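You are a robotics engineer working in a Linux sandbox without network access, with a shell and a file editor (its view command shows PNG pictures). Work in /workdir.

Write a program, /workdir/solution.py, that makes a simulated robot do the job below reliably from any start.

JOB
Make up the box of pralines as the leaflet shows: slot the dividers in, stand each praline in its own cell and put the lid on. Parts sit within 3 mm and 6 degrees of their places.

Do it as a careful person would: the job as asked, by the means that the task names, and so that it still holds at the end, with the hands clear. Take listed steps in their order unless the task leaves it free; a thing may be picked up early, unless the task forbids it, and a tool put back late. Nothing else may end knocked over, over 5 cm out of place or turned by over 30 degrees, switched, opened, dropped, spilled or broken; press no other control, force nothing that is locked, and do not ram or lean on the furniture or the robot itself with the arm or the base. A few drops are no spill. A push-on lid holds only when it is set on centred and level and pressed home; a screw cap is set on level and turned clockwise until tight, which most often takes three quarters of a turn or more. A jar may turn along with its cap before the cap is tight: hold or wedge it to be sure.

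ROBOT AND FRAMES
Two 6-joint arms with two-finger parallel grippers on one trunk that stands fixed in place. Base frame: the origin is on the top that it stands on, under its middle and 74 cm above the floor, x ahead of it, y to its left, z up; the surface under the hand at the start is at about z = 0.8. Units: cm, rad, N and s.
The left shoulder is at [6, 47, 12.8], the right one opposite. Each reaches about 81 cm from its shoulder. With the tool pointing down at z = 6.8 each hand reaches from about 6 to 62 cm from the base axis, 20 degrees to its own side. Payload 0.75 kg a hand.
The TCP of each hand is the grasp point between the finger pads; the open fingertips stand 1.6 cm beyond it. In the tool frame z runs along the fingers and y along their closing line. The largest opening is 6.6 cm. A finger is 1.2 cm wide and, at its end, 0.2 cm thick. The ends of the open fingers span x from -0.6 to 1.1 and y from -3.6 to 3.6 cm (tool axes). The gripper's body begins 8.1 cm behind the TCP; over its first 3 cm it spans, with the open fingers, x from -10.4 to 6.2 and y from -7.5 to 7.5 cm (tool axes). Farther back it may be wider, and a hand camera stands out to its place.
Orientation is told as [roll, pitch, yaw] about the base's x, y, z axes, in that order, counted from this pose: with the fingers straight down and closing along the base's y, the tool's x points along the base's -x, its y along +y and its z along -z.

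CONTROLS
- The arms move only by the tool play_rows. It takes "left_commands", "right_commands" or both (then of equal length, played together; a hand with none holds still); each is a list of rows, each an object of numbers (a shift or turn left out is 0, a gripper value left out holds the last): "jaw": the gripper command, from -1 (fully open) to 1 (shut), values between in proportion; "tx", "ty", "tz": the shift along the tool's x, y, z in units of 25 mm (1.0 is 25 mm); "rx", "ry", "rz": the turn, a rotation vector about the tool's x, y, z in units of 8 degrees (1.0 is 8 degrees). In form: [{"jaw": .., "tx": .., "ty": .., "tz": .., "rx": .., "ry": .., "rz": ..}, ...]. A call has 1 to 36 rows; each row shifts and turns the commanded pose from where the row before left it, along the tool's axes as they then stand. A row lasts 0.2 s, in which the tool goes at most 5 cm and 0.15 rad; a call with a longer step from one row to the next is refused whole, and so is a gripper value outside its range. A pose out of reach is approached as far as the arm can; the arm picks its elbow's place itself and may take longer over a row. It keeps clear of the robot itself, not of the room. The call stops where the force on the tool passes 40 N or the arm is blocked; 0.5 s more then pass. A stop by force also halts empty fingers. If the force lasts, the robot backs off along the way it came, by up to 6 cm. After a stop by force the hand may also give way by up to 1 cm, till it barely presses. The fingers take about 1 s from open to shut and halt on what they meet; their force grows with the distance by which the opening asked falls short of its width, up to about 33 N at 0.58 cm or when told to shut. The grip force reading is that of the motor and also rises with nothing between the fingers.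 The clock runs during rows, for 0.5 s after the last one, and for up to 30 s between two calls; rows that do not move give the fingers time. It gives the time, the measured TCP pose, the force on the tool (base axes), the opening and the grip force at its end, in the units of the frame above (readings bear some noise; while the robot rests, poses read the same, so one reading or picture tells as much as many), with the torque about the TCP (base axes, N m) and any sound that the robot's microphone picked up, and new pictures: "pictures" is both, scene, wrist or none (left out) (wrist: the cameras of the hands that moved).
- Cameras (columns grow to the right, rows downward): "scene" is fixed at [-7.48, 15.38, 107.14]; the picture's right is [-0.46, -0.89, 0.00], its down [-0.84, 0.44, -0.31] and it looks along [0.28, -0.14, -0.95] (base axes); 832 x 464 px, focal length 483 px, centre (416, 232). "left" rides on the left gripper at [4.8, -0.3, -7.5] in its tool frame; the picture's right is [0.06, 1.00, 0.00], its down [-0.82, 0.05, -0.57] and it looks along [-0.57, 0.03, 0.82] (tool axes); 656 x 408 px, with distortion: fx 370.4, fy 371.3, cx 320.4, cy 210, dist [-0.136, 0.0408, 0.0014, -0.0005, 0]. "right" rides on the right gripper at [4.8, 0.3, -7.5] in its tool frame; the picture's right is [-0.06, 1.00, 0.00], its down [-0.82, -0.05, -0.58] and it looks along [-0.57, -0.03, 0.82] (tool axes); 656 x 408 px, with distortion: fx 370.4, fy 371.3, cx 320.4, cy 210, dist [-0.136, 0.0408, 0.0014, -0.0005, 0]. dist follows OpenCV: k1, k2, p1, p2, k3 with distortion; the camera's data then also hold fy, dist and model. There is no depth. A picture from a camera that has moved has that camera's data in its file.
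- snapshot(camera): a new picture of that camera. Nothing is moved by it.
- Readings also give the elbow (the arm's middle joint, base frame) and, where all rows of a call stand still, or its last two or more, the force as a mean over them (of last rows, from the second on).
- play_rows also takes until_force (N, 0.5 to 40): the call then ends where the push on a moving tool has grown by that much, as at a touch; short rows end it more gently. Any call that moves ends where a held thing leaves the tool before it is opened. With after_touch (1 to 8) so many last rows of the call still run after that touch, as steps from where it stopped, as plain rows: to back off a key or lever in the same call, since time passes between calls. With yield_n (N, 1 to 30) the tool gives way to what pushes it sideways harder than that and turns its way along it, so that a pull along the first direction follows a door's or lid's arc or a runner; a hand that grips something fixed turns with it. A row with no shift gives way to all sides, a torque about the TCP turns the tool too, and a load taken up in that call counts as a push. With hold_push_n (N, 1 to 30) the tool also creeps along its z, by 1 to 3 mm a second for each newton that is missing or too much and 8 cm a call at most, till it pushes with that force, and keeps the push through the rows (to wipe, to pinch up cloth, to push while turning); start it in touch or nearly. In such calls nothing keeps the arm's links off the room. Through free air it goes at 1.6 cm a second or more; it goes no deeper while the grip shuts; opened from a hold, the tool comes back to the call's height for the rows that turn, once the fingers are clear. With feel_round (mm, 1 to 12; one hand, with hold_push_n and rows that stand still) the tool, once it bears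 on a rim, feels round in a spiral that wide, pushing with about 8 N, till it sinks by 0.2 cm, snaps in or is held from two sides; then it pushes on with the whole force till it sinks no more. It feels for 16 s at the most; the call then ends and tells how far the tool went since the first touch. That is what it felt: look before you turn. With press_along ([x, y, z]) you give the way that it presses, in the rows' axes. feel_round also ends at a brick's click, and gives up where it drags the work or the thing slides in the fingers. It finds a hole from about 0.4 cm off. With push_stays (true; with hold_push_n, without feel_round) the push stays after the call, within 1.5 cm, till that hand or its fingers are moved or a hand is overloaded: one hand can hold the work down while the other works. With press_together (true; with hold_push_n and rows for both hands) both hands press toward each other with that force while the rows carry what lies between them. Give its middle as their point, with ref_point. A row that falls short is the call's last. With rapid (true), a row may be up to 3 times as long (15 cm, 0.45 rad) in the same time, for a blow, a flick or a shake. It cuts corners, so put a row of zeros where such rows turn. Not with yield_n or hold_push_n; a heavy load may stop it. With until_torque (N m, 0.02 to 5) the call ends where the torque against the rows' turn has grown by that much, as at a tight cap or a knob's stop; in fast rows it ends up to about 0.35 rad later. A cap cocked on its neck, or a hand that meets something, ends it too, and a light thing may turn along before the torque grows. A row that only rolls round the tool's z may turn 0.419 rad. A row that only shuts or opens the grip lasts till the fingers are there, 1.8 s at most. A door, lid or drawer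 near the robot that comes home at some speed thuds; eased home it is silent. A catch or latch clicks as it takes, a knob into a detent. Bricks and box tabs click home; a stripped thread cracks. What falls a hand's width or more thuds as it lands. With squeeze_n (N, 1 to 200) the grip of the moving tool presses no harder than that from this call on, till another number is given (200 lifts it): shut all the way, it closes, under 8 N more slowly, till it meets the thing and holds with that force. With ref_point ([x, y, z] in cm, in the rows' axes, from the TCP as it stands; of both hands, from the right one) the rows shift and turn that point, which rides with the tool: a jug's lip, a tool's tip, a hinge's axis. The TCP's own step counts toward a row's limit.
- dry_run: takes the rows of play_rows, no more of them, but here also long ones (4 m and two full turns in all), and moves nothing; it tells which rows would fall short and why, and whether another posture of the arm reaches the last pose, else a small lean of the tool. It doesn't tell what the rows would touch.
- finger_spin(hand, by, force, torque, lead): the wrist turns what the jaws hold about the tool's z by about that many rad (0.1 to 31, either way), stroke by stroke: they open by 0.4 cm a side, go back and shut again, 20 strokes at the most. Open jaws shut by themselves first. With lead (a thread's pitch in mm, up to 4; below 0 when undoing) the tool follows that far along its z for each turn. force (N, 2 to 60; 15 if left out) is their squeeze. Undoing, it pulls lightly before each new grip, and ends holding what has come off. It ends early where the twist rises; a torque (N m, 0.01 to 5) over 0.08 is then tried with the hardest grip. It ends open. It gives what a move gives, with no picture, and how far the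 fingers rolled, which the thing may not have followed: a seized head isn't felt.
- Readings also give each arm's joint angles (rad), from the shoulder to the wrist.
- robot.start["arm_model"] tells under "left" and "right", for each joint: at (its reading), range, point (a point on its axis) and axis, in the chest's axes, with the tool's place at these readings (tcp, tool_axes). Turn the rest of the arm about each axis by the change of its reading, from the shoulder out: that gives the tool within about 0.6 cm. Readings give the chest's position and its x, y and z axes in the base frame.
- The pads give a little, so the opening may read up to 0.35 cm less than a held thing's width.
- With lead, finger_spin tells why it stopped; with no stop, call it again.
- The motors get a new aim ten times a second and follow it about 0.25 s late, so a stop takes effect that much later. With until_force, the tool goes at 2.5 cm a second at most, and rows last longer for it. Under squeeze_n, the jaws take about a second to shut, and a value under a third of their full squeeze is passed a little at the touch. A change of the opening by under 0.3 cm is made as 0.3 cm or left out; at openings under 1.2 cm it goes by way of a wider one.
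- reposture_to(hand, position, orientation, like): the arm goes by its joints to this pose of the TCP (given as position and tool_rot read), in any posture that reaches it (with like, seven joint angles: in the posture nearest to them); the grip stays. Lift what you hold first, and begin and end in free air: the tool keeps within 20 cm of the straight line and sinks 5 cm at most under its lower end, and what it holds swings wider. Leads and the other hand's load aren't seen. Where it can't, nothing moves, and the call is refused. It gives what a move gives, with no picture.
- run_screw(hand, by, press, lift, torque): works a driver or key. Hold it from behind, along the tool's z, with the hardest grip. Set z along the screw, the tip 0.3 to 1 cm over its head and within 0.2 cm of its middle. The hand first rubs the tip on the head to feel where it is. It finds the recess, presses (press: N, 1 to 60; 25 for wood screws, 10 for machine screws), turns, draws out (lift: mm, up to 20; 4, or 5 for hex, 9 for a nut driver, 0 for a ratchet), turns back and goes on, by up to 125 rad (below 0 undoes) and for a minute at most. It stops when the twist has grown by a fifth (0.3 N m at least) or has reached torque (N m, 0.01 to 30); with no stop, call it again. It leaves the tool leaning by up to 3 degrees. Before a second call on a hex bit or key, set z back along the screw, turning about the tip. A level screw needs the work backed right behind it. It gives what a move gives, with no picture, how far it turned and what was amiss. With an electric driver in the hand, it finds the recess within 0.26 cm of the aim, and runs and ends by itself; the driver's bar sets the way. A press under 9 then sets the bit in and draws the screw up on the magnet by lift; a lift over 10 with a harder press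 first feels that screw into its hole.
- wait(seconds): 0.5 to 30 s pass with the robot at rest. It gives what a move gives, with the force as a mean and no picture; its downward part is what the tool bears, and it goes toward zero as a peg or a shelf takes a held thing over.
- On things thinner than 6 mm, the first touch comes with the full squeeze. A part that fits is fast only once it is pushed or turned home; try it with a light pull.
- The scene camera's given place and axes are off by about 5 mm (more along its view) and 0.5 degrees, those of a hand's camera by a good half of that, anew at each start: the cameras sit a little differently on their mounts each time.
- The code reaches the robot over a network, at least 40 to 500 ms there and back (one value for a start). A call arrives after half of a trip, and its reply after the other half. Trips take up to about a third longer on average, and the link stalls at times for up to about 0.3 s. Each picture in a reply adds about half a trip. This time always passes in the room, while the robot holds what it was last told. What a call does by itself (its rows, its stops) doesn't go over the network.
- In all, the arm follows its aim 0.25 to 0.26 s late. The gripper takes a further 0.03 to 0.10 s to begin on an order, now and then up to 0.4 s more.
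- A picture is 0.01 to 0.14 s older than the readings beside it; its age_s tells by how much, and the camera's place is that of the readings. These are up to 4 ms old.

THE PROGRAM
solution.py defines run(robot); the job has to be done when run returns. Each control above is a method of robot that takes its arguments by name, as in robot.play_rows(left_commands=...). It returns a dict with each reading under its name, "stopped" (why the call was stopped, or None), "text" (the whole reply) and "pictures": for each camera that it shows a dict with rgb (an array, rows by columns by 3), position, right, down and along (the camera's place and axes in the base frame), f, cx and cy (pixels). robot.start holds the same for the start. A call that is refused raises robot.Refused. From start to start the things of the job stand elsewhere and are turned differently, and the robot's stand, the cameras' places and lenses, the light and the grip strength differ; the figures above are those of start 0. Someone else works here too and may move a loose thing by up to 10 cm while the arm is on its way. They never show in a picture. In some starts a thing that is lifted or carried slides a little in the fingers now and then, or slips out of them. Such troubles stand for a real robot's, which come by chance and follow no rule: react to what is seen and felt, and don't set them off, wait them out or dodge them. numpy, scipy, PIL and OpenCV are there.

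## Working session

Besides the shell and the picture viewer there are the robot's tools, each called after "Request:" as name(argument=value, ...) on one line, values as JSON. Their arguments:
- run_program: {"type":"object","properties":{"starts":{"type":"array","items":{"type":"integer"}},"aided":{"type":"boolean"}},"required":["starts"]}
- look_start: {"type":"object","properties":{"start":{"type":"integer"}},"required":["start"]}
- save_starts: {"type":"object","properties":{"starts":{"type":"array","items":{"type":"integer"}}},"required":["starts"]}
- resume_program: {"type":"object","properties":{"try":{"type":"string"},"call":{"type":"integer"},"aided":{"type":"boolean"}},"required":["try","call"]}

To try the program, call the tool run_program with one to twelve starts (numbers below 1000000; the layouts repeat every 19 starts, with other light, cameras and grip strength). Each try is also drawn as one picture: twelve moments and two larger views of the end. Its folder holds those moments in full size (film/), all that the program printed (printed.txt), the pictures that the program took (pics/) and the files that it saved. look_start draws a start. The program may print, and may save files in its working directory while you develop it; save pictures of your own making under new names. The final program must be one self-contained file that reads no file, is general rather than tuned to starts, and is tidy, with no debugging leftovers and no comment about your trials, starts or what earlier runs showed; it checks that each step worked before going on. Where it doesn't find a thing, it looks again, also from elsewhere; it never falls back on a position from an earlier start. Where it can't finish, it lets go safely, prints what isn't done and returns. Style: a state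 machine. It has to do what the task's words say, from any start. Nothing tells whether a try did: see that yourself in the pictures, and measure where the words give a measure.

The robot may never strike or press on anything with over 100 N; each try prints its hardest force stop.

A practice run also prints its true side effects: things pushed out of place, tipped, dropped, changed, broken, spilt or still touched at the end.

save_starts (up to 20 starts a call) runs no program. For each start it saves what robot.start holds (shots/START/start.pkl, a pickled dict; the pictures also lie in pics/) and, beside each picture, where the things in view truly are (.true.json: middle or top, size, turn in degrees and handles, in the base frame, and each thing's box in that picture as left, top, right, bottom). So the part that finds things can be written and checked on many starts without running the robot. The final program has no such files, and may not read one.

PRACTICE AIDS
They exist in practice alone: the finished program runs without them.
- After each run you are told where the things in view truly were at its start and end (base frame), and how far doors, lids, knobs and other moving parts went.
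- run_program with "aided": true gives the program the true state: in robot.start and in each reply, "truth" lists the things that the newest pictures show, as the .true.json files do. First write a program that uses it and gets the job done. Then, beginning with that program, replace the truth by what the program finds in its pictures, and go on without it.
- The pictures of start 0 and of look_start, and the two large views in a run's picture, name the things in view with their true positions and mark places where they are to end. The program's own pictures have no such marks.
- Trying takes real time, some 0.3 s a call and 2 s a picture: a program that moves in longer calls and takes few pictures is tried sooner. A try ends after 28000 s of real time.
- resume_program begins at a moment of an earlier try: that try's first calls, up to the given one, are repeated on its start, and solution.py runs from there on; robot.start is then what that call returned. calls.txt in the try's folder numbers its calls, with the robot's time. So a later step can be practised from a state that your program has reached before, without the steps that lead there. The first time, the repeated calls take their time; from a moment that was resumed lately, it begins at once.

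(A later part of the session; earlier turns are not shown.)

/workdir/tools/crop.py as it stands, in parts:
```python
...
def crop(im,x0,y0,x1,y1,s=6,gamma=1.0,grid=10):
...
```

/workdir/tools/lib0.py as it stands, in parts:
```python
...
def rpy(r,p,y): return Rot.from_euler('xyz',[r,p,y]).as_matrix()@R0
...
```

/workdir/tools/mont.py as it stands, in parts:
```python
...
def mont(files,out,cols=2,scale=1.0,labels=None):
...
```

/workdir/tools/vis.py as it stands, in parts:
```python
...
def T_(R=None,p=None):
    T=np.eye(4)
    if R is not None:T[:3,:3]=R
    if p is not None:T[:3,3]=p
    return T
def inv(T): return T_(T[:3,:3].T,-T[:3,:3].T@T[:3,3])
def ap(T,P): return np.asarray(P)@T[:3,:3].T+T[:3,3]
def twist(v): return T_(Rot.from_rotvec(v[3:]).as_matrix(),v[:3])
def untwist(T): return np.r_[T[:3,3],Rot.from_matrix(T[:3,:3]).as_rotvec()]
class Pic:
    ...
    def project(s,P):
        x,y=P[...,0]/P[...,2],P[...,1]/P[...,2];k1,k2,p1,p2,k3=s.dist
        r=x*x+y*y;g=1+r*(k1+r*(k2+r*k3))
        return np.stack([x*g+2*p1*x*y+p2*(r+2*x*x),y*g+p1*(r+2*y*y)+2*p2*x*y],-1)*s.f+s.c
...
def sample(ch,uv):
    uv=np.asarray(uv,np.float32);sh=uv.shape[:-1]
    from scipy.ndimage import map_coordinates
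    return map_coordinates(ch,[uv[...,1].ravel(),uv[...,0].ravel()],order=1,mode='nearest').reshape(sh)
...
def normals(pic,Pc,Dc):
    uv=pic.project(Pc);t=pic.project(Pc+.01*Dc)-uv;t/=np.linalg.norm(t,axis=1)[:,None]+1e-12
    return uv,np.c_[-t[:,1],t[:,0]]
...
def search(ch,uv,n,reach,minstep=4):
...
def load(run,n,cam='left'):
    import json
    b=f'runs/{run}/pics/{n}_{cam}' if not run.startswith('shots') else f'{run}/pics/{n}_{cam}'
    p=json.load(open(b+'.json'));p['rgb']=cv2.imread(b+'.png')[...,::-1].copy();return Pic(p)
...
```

```bash
cd /workdir; cat > t4.py <<'E'
import sys,pickle,glob; sys.path.insert(0,'tools')
from vis import *; from mont import *; from lib0 import rpy
from scipy.optimize import least_squares
np.set_printoptions(suppress=True,linewidth=200,precision=3)
cams=[]
for d in sorted(glob.glob('runs/005_*')):
    st,rk,log=pickle.load(open(d+'/log.pkl','rb'))
    for c in('left','right'):
        L=[e for e in log if e['cam']==c]
        N=[untwist(inv(T_(rpy(*e['read'][c+'_tool_rot']),e['read'][c+'_position']))@Pic(e['pic']).T) for e in L]
        if d.endswith('20'): print(c,np.median(N,0),np.std(N,0))
        L=L[:3]+L[-3:]
        cams.append(dict(name=d[-2:]+c,side=c,pics=[(Pic(e['pic']),e['read'][c+'_opening']) for e in L],N=twist(np.median(N,0))))
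for i in range(19):
    s=pickle.load(open(f'shots/{i}/start.pkl','rb'))
    for c,k in(('left',0),('right',1)): cams.append(dict(name=f's{i}{c}',side=c,pics=[(Pic(s['pictures'][c]),s[c+'_opening'])],N=cams[k]['N']))
pickle.dump(cams,open('v/cams.pkl','wb'))
ims=[]
for c in cams[:8]:
    for p,o in c['pics'][1:3]: ims.append((255*(p.rgb[::-1,::-1,::-1]/255.)**.7).astype(np.uint8))
mont(ims,'v/a.png',4,.6)
E
python3 t4.py; grep -h '"dark' -o runs/005_start26/pics/000_scene.json; python3 -c "
import json
for t in json.load(open('shots/7/pics/000_scene.true.json'))['things']:
    if t['centre'][2]==1.7 and 'pral' in t['name']:print(t)
import glob
for f in glob.glob('shots/*/pics/*true.json'):
    for t in json.load(open(f))['things']:
        if t['tilt']:print(f,t)
"
```

```text
left [ 4.625 -0.19  -7.629 -0.49  -0.462  1.46 ] [0.02  0.024 0.018 0.001 0.001 0.001]
right [ 4.688  0.236 -7.522 -0.469 -0.499  1.574] [0.011 0.022 0.018 0.001 0.001 0.001]
{'name': 'dark praline', 'centre': [42.6, -7.5, 1.7], 'size': [2.9, 2.9, 2.3], 'yaw': 79.0, 'tilt': 33, 'foot_top_z': [-0.2, 3.6], 'box': [535, 278, 555, 296]}
shots/3/pics/000_scene.true.json {'name': 'cherry praline', 'centre': [42.5, -7.6, 1.5], 'size': [2.8, 2.8, 2.5], 'yaw': -132.0, 'tilt': 25, 'foot_top_z': [-0.4, 3.5], 'box': [500, 174, 507, 189]}
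shots/3/pics/000_right.true.json {'name': 'cherry praline', 'centre': [42.5, -7.6, 1.5], 'size': [2.8, 2.8, 2.5], 'yaw': -132.0, 'tilt': 25, 'foot_top_z': [-0.4, 3.5], 'box': [313, 140, 347, 174]}
shots/3/pics/000_left.true.json {'name': 'cherry praline', 'centre': [42.5, -7.6, 1.5], 'size': [2.8, 2.8, 2.5], 'yaw': -132.0, 'tilt': 25, 'foot_top_z': [-0.4, 3.5], 'box': [-23, 114, 6, 147]}
shots/11/pics/000_scene.true.json {'name': 'cherry praline', 'centre': [47.0, -21.4, 1.4], 'size': [2.8, 2.8, 2.5], 'yaw': -18.0, 'tilt': 124, 'foot_top_z': [-1.0, 3.7], 'box': [558, 287, 574, 301]}
shots/11/pics/000_right.true.json {'name': 'cherry praline', 'centre': [47.0, -21.4, 1.4], 'size': [2.8, 2.8, 2.5], 'yaw': -18.0, 'tilt': 124, 'foot_top_z': [-1.0, 3.7], 'box': [225, 175, 257, 205]}
shots/11/pics/000_left.true.json {'name': 'cherry praline', 'centre': [47.0, -21.4, 1.4], 'size': [2.8, 2.8, 2.5], 'yaw': -18.0, 'tilt': 124, 'foot_top_z': [-1.0, 3.7], 'box': [-24, 163, -4, 192]}
shots/6/pics/000_scene.true.json {'name': 'dark praline', 'centre': [17.4, -15.1, 1.4], 'size': [2.9, 2.9, 2.3], 'yaw': 0.0, 'tilt': 90, 'foot_top_z': [-0.4, 3.2], 'box': [483, 227, 496, 240]}
shots/6/pics/000_scene.true.json {'name': 'pistachio praline', 'centre': [33.3, -25.8, 1.4], 'size': [2.8, 2.8, 2.3], 'yaw': 90.0, 'tilt': 90, 'foot_top_z': [-0.6, 3.3], 'box': [455, 178, 467, 191]}
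shots/6/pics/000_right.true.json {'name': 'dark praline', 'centre': [17.4, -15.1, 1.4], 'size': [2.9, 2.9, 2.3], 'yaw': 0.0, 'tilt': 90, 'foot_top_z': [-0.4, 3.2]}
shots/6/pics/000_right.true.json {'name': 'pistachio praline', 'centre': [33.3, -25.8, 1.4], 'size': [2.8, 2.8, 2.3], 'yaw': 90.0, 'tilt': 90, 'foot_top_z': [-0.6, 3.3], 'box': [201, 28, 238, 62]}
shots/6/pics/000_left.true.json {'name': 'dark praline', 'centre': [17.4, -15.1, 1.4], 'size': [2.9, 2.9, 2.3], 'yaw': 0.0, 'tilt': 90, 'foot_top_z': [-0.4, 3.2]}
shots/6/pics/000_left.true.json {'name': 'pistachio praline', 'centre': [33.3, -25.8, 1.4], 'size': [2.8, 2.8, 2.3], 'yaw': 90.0, 'tilt': 90, 'foot_top_z': [-0.6, 3.3]}
shots/7/pics/000_scene.true.json {'name': 'dark praline', 'centre': [42.6, -7.5, 1.7], 'size': [2.9, 2.9, 2.3], 'yaw': 79.0, 'tilt': 33, 'foot_top_z': [-0.2, 3.6], 'box': [535, 278, 555, 296]}
shots/7/pics/000_right.true.json {'name': 'dark praline', 'centre': [42.6, -7.5, 1.7], 'size': [2.9, 2.9, 2.3], 'yaw': 79.0, 'tilt': 33, 'foot_top_z': [-0.2, 3.6], 'box': [280, 126, 316, 164]}
shots/7/pics/000_left.true.json {'name': 'dark praline', 'centre': [42.6, -7.5, 1.7], 'size': [2.9, 2.9, 2.3], 'yaw': 79.0, 'tilt': 33, 'foot_top_z': [-0.2, 3.6], 'box': [12, 136, 46, 165]}
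shots/18/pics/000_scene.true.json {'name': 'dark praline', 'centre': [44.5, -15.1, 1.2], 'size': [2.9, 2.9, 2.3], 'yaw': 1.0, 'tilt': 140, 'foot_top_z': [-0.8, 3.3], 'box': [487, 193, 499, 204]}
shots/18/pics/000_scene.true.json {'name': 'cherry praline', 'centre': [17.0, -4.4, 1.3], 'size': [2.8, 2.8, 2.5], 'yaw': 168.0, 'tilt': 180, 'foot_top_z': [0.0, 2.5], 'box': [532, 264, 544, 277]}
shots/18/pics/000_right.true.json {'name': 'dark praline', 'centre': [44.5, -15.1, 1.2], 'size': [2.9, 2.9, 2.3], 'yaw': 1.0, 'tilt': 140, 'foot_top_z': [-0.8, 3.3]}
shots/18/pics/000_right.true.json {'name': 'cherry praline', 'centre': [17.0, -4.4, 1.3], 'size': [2.8, 2.8, 2.5], 'yaw': 168.0, 'tilt': 180, 'foot_top_z': [0.0, 2.5]}
shots/18/pics/000_left.true.json {'name': 'dark praline', 'centre': [44.5, -15.1, 1.2], 'size': [2.9, 2.9, 2.3], 'yaw': 1.0, 'tilt': 140, 'foot_top_z': [-0.8, 3.3]}
shots/18/pics/000_left.true.json {'name': 'cherry praline', 'centre': [17.0, -4.4, 1.3], 'size': [2.8, 2.8, 2.5], 'yaw': 168.0, 'tilt': 180, 'foot_top_z': [0.0, 2.5]}
shots/1/pics/000_scene.true.json {'name': 'pistachio praline', 'centre': [6.8, -16.7, 1.2], 'size': [2.8, 2.8, 2.3], 'yaw': 10.0, 'tilt': 180, 'foot_top_z': [0.0, 2.3], 'box': [526, 259, 540, 272]}
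shots/1/pics/000_right.true.json {'name': 'pistachio praline', 'centre': [6.8, -16.7, 1.2], 'size': [2.8, 2.8, 2.3], 'yaw': 10.0, 'tilt': 180, 'foot_top_z': [0.0, 2.3]}
shots/1/pics/000_left.true.json {'name': 'pistachio praline', 'centre': [6.8, -16.7, 1.2], 'size': [2.8, 2.8, 2.3], 'yaw': 10.0, 'tilt': 180, 'foot_top_z': [0.0, 2.3]}
```

View /workdir/v/a.png

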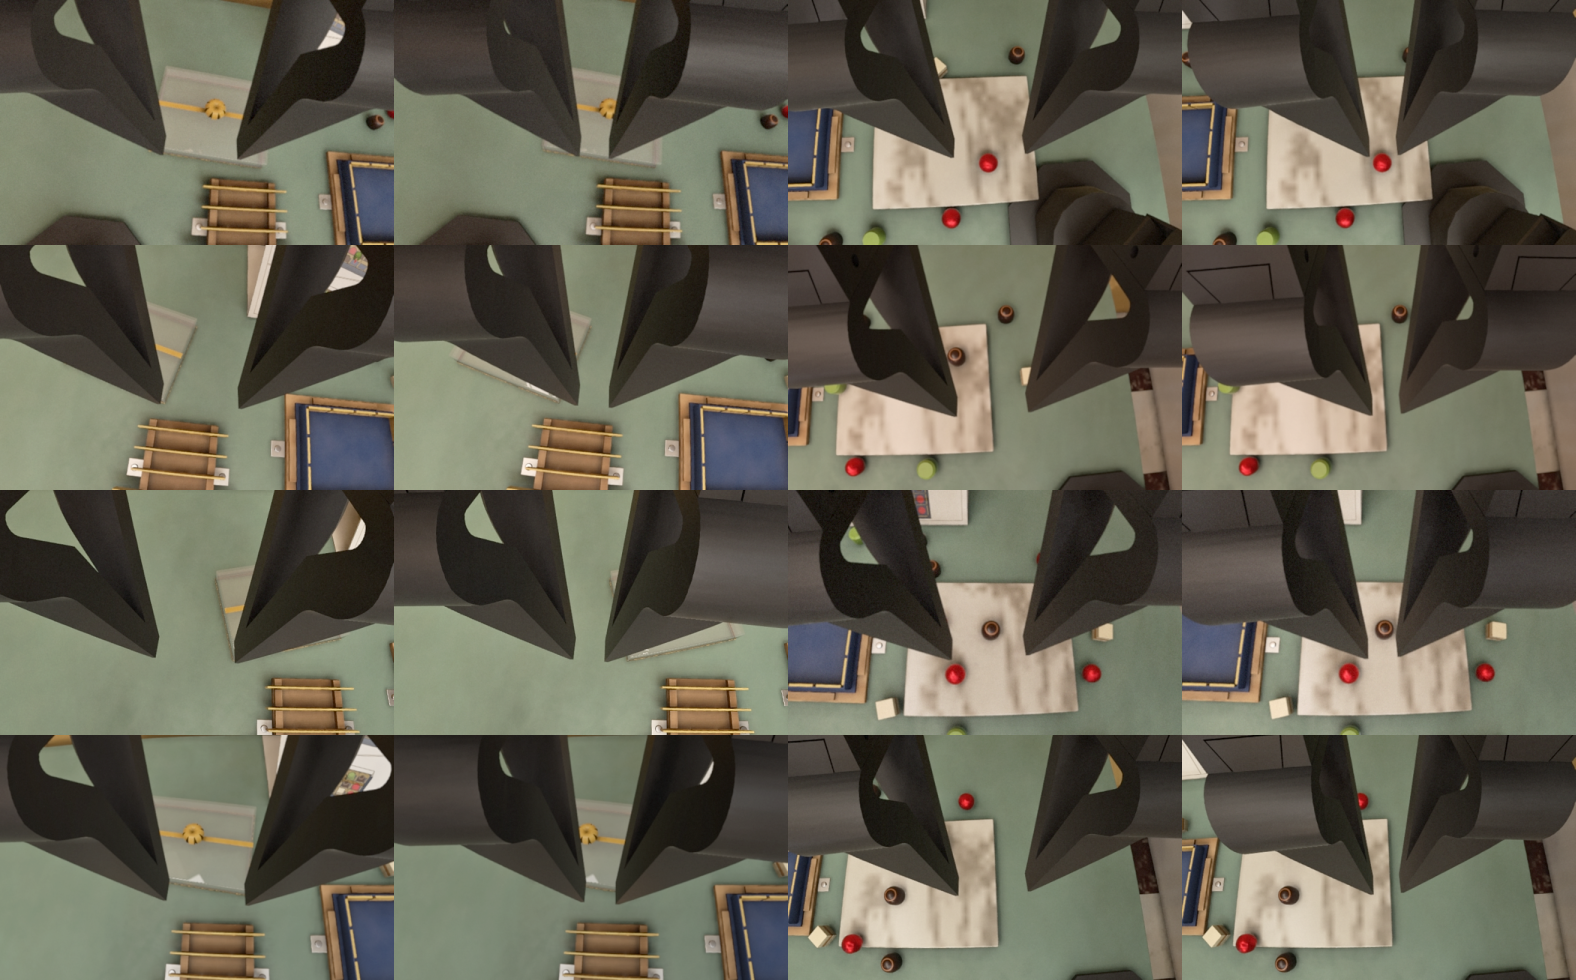

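```bash
cd /workdir
cat > t5.py <<'E'
import sys,pickle,glob; sys.path.insert(0,'tools')
from vis import *; from mont import *
from scipy.optimize import least_squares
from scipy.sparse import lil_matrix
np.set_printoptions(suppress=True,linewidth=200,precision=3)
cams=pickle.load(open('v/cams.pkl','rb'))
# lines: inner (x,y at z=1.2; x,y at z=-3), outer (same), tip (y,z at x=-.4; y,z at x=.4)
x0=np.array([-.7,.07,-3.0,.85, .55,.05,1.9,.5, 0,1.55,0,1.62])
def segs(x):
    return np.array([[[x[0],x[1],1.2],[x[2],x[3],-3]],[[x[4],x[5],1.2],[x[6],x[7],-3]],[[-.35,x[8],x[9]],[.35,x[10],x[11]]]])
TS=[np.linspace(0,1,24),np.linspace(0,.8,18),np.linspace(0.1,.9,6)]
def pts(x,w):
    S=segs(x);P=np.concatenate([s[0]+t[:,None]*(s[1]-s[0]) for s,t in zip(S,TS)]);D=np.concatenate([np.tile((s[1]-s[0])*k,(len(t),1)) for s,t,k in zip(S,TS,(-1,1,1))])
    P=P+[0,w/2,0];m=np.array([1,-1,1]);return np.r_[P,P*m],np.r_[D,-D*m]
def proj(pic,C,x,w):
    P,D=pts(x,w);Ti=inv(C);return normals(pic,ap(Ti,P),D@Ti[:3,:3].T)
def pose(c,v): return T_(Rot.from_rotvec(v[3:]).as_matrix()@c['N'][:3,:3],c['N'][:3,3]+v[:3])
for c in cams:
    c['ch']=[p.img.mean(2) for p,w in c['pics']]
    p,w=c['pics'][0];ch=np.log(cv2.GaussianBlur(c['ch'][0],(0,0),2)+10);best=None
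    g=np.arange(-.9,.91,.1);G=np.stack(np.meshgrid(g,g,g),-1).reshape(-1,3)
    P,D=pts(x0,w);uv,n=proj(p,c['N'],x0,w)
    U=p.project((P[None]-c['N'][:3,3]-G[:,None])@c['N'][:3,:3])
    sc=(sample(ch,U+3*n)-sample(ch,U-3*n)).mean(1)
    c['v']=np.r_[G[np.abs(sc).argmax()],0,0,0];c['sg']=np.sign(sc[np.abs(sc).argmax()])
print([c['sg'] for c in cams][:5]);sg=cams[0]['sg']
x=x0.copy()
for reach in(14,10,6,4,3,2,2):
    for c in cams:
        c['m']=[]
        for (p,w),ch in zip(c['pics'],c['ch']):
            uv,n=proj(p,pose(c,c['v']),x,w);n=n*sg;off,st=search(ch,uv,n,reach)
            ok=(uv>3).all(1)&(uv[:,0]<652)&(uv[:,1]<404)
            c['m'].append((uv+off[:,None]*n,n,np.minimum(st/10,1)*ok*(1 if w<6 or len(c['pics'])==1 else .6)))
    def res(z):
        out=[];pc={}
        for i,c in enumerate(cams):
            v=z[12+6*i:18+6*i];Ci=inv(pose(c,v));out.append(v/np.r_[.3,.3,.3,.005,.005,.005]*1.0)
            for (p,w),(q,n,wt) in zip(c['pics'],c['m']):
                if w not in pc:pc[w]=pts(z[:12],w)[0]
                out.append(((q-p.project(ap(Ci,pc[w])))*n).sum(1)*wt)
        return np.concatenate(out)
    z=np.r_[x,np.concatenate([c['v'] for c in cams])];N=len(res(z));rows=np.concatenate([[i]*(6+96*len(c['pics'])) for i,c in enumerate(cams)])
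    pri=np.concatenate([[1]*6+[0]*96*len(c['pics']) for c in cams])>0
    for it in range(5):
        r=res(z);Jm=np.zeros((N,len(z)))
        for k in range(12): d=z.copy();d[k]+=1e-5;Jm[:,k]=(res(d)-r)/1e-5
        for k in range(6): d=z.copy();d[12+k::6]+=1e-5;Jm[np.arange(N),12+6*rows+k]=(res(d)-r)/1e-5
        wt=np.where(pri,1,1/(1+(r/(reach*.2))**2))
        z=z-np.linalg.solve(Jm.T@(Jm*wt[:,None])+1e-3*np.eye(len(z)),Jm.T@(wt*r))
    x=z[:12]
    for i,c in enumerate(cams):c['v']=z[12+6*i:18+6*i]
    print(reach,np.median(np.abs(r[r!=0])).round(3),x)
V=np.array([c['v'] for c in cams]);V[:,3:]=np.degrees(V[:,3:])
print(V[:16]);print('L',V[0::2].mean(0),V[0::2].std(0));print('R',V[1::2].mean(0),V[1::2].std(0))
R=[((q-p.project(ap(inv(pose(c,c['v'])),pts(x,w)[0])))*n).sum(1) for c in cams[:16] for (p,w),(q,n,wt) in zip(c['pics'][:3],c['m'][:3])]
np.set_printoptions(precision=1,linewidth=250)
for k in range(3):print(np.median(R[k::3],0)[::2])
pickle.dump({c['name']:pose(c,c['v']) for c in cams},open('v/he.pkl','wb'))
E
time python3 t5.py
```

```text
[np.float32(-1.0), np.float32(-1.0), np.float32(-1.0), np.float32(-1.0), np.float32(-1.0)]
14 0.153 [-0.304  0.002 -1.722  0.383  0.849  0.171  1.937  1.251 -0.005  1.48   0.001  1.484]
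10 0.116 [-0.379  0.027 -1.895  0.452  0.828  0.261  1.744  1.88  -0.005  1.51  -0.003  1.575]
6 0.102 [-0.38   0.029 -1.901  0.456  0.814  0.32   1.661  2.156 -0.005  1.518 -0.006  1.566]
4 0.099 [-0.379  0.029 -1.9    0.456  0.81   0.332  1.652  2.186 -0.005  1.52  -0.006  1.565]
3 0.096 [-0.379  0.03  -1.9    0.456  0.808  0.337  1.653  2.184 -0.005  1.523 -0.006  1.564]
2 0.093 [-0.38   0.03  -1.899  0.456  0.807  0.342  1.653  2.181 -0.004  1.529 -0.007  1.561]
2 0.093 [-0.38   0.03  -1.899  0.456  0.807  0.343  1.654  2.181 -0.004  1.53  -0.006  1.561]
[[ 0.314 -0.121  0.207  0.037  0.139 -0.01 ]
 [ 0.56   0.091 -0.257  0.181 -0.13   0.02 ]
 [-0.056 -0.114  0.567  0.095  0.146  0.006]
 [-0.021  0.15  -0.538 -0.039 -0.189  0.105]
 [-0.432 -0.323  0.492 -0.031  0.148 -0.219]
 [-0.125 -0.02  -0.157  0.029  0.08   0.201]
 [-0.284  0.129  0.531 -0.168 -0.021 -0.12 ]
 [ 0.473  0.208 -0.527 -0.079  0.035  0.125]
 [-0.029  0.079  0.145 -0.099  0.134  0.074]
 [-0.338  0.042  0.254  0.265 -0.052  0.07 ]
 [ 0.249 -0.073 -0.226  0.063 -0.008 -0.104]
 [ 0.012 -0.236  0.253  0.11   0.252  0.167]
 [ 0.6   -0.193 -0.387 -0.229  0.165 -0.222]
 [ 0.125 -0.323  0.011  0.206 -0.249  0.061]
 [ 0.06   0.113  0.041 -0.058  0.153 -0.325]
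 [-0.025  0.059 -0.021  0.104 -0.216 -0.065]]
L [ 0.003 -0.091  0.144 -0.113  0.041 -0.078] [0.245 0.185 0.294 0.124 0.117 0.126]
R [-0.003  0.003 -0.145  0.052 -0.041  0.084] [0.258 0.221 0.25  0.123 0.115 0.14 ]
[-0.1 -0.2 -0.1 -0.1 -0.1 -0.1 -0.1 -0.2 -0.1 -0.2 -0.  -0.1 -0.   0.   0.   0.   0.   0.1  0.   0.1  0.  -0.6  0.1 -0.2 -0.1 -0.1 -0.1 -0.1 -0.1 -0.1 -0.1 -0.  -0.1 -0.  -0.1 -0.1  0.1  0.1  0.   0.2  0.1  0.1  0.  -0.   0.  -0.6  0.1 -0. ]
[ 0.1  0.1  0.1  0.1  0.1  0.   0.1  0.   0.1  0.   0.   0.  -0.1 -0.1 -0.1 -0.  -0.1 -0.1 -0.  -0.1 -0.1 -0.2  0.2  0.1  0.2  0.1  0.   0.1  0.1  0.   0.   0.1  0.1  0.1  0.1  0.  -0.  -0.1 -0.1 -0.1  0.  -0.   0.   0.  -0.  -0.2  0.3  0.1]
[ 0.  -0.  -0.  -0.1 -0.1 -0.1 -0.1 -0.2 -0.  -0.2 -0.1 -0.1 -0.1 -0.1 -0.1 -0.1 -0.1 -0.  -0.2 -0.1 -0.  -0.2  0.1 -0.1 -0.  -0.1 -0.1 -0.1 -0.  -0.1 -0.1 -0.1 -0.1 -0.1 -0.2 -0.1 -0.1 -0.  -0.1 -0.1 -0.  -0.1  0.   0.   0.1 -0.2  0.  -0. ]
real	0m10.732s
user	0m14.621s
sys	0m0.530s
```

```bash
cd /workdir; ls; wc -l tools/*.py t*.py solution.py; cat tools/kin.py tools/lib0.py
```

```text
pics
runs
shots
solution.py
start0
t1.py
t2.py
t3.py
t4.py
t5.py
tools
v
   15 tools/crop.py
   24 tools/kin.py
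   32 tools/lib0.py
   14 tools/mont.py
  181 tools/vis.py
   11 t1.py
   33 t2.py
   15 t3.py
   21 t4.py
   59 t5.py
   82 solution.py
  487 total
import numpy as np
from scipy.spatial.transform import Rotation as Rot
from lib0 import rpy
J=[0,1,3,4,5,6]
class Kin:
    def __init__(s,start,name):
        m=start['arm_model'][name]; c=np.array(start['chest position'])
        s.q0=np.array(m['at'])[J]; s.P=np.array(m['point'])[J]+c; s.A=np.array(m['axis'])[J]; s.A/=np.linalg.norm(s.A,axis=1)[:,None]
        s.p0=np.array(m['tcp'])+c; s.R0=Rot.from_matrix(np.array(m['tool_axes']).T).as_matrix()
    def fk(s,q):
        R=np.eye(3);t=np.zeros(3);A=[];P=[]
        for i in range(6):
            A.append(R@s.A[i]);P.append(R@s.P[i]+t)
            Ri=Rot.from_rotvec(s.A[i]*(q[i]-s.q0[i])).as_matrix()
            t=t+R@(s.P[i]-Ri@s.P[i]);R=R@Ri
        p=R@s.p0+t;A=np.array(A);P=np.array(P)
        return p,R@s.R0,np.vstack([np.cross(A,p-P).T,A.T])
    def ik(s,p,R,q):
        q=np.array(q,float)
        for i in range(30):
            a,B,Jm=s.fk(q);e=np.r_[p-a,Rot.from_matrix(R@B.T).as_rotvec()]
            d=np.linalg.solve(Jm,e);q+=d*min(1,.3/np.abs(d).max())
            if np.abs(d).max()<1e-8:break
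        return q
import numpy as np, pickle, json
from scipy.spatial.transform import Rotation as Rot
R0=np.diag([-1.,1,-1])
def rpy(r,p,y): return Rot.from_euler('xyz',[r,p,y]).as_matrix()@R0
def to_rpy(R): return Rot.from_matrix(R@R0).as_euler('xyz')
def rows_between(p0,Ra,p1,Rb,step=2.5,turn=0.12):
    rv=Rot.from_matrix(Ra.T@Rb).as_rotvec()
    n=int(max(1,np.ceil(np.linalg.norm(p1-p0)/step),np.ceil(np.linalg.norm(rv)/turn)))
    rows=[];R=Ra.copy()
    for i in range(n):
        t=R.T@((p1-p0)/n)/2.5; r=rv/n/np.radians(8)
        rows.append(dict(tx=t[0],ty=t[1],tz=t[2],rx=r[0],ry=r[1],rz=r[2]))
        R=R@Rot.from_rotvec(rv/n).as_matrix()
    return [{k:float(v) for k,v in r.items()} for r in rows]
class Arm:
    def __init__(s,robot,name):
        s.robot=robot;s.name=name;s.read(robot.start);s.cp=s.p.copy();s.cR=s.R.copy()
    def read(s,r):
        s.last=r
        s.p=np.array(r[s.name+'_position']);s.R=rpy(*r[s.name+'_tool_rot'])
    def play(s,rows,**k):
        r=s.robot.play_rows(**{s.name+'_commands':rows},**k);s.read(r);return r
    def go(s,p,R=None,step=2.5,hold=0,**k):
        p=np.array(p,float);R=s.cR if R is None else R
        rows=rows_between(s.cp,s.cR,p,R,step)+[{}]*hold
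        while len(rows)>36:
            s.play(rows[:36]);rows=rows[36:]
        r=s.play(rows,**k);s.cp=p;s.cR=R
        s.rep('go');return r
    def rep(s,tag):
        r=s.last
        print(tag,s.name,'t',r['clock'],'cmd',s.cp.round(2),'err',(s.p-s.cp).round(2),'rot',np.degrees(Rot.from_matrix(s.R@s.cR.T).as_rotvec()).round(2),'F',r[s.name+'_wrist_force'],'open',r[s.name+'_opening'],r[s.name+'_grip_force'],'stop',r['stopped'])
```

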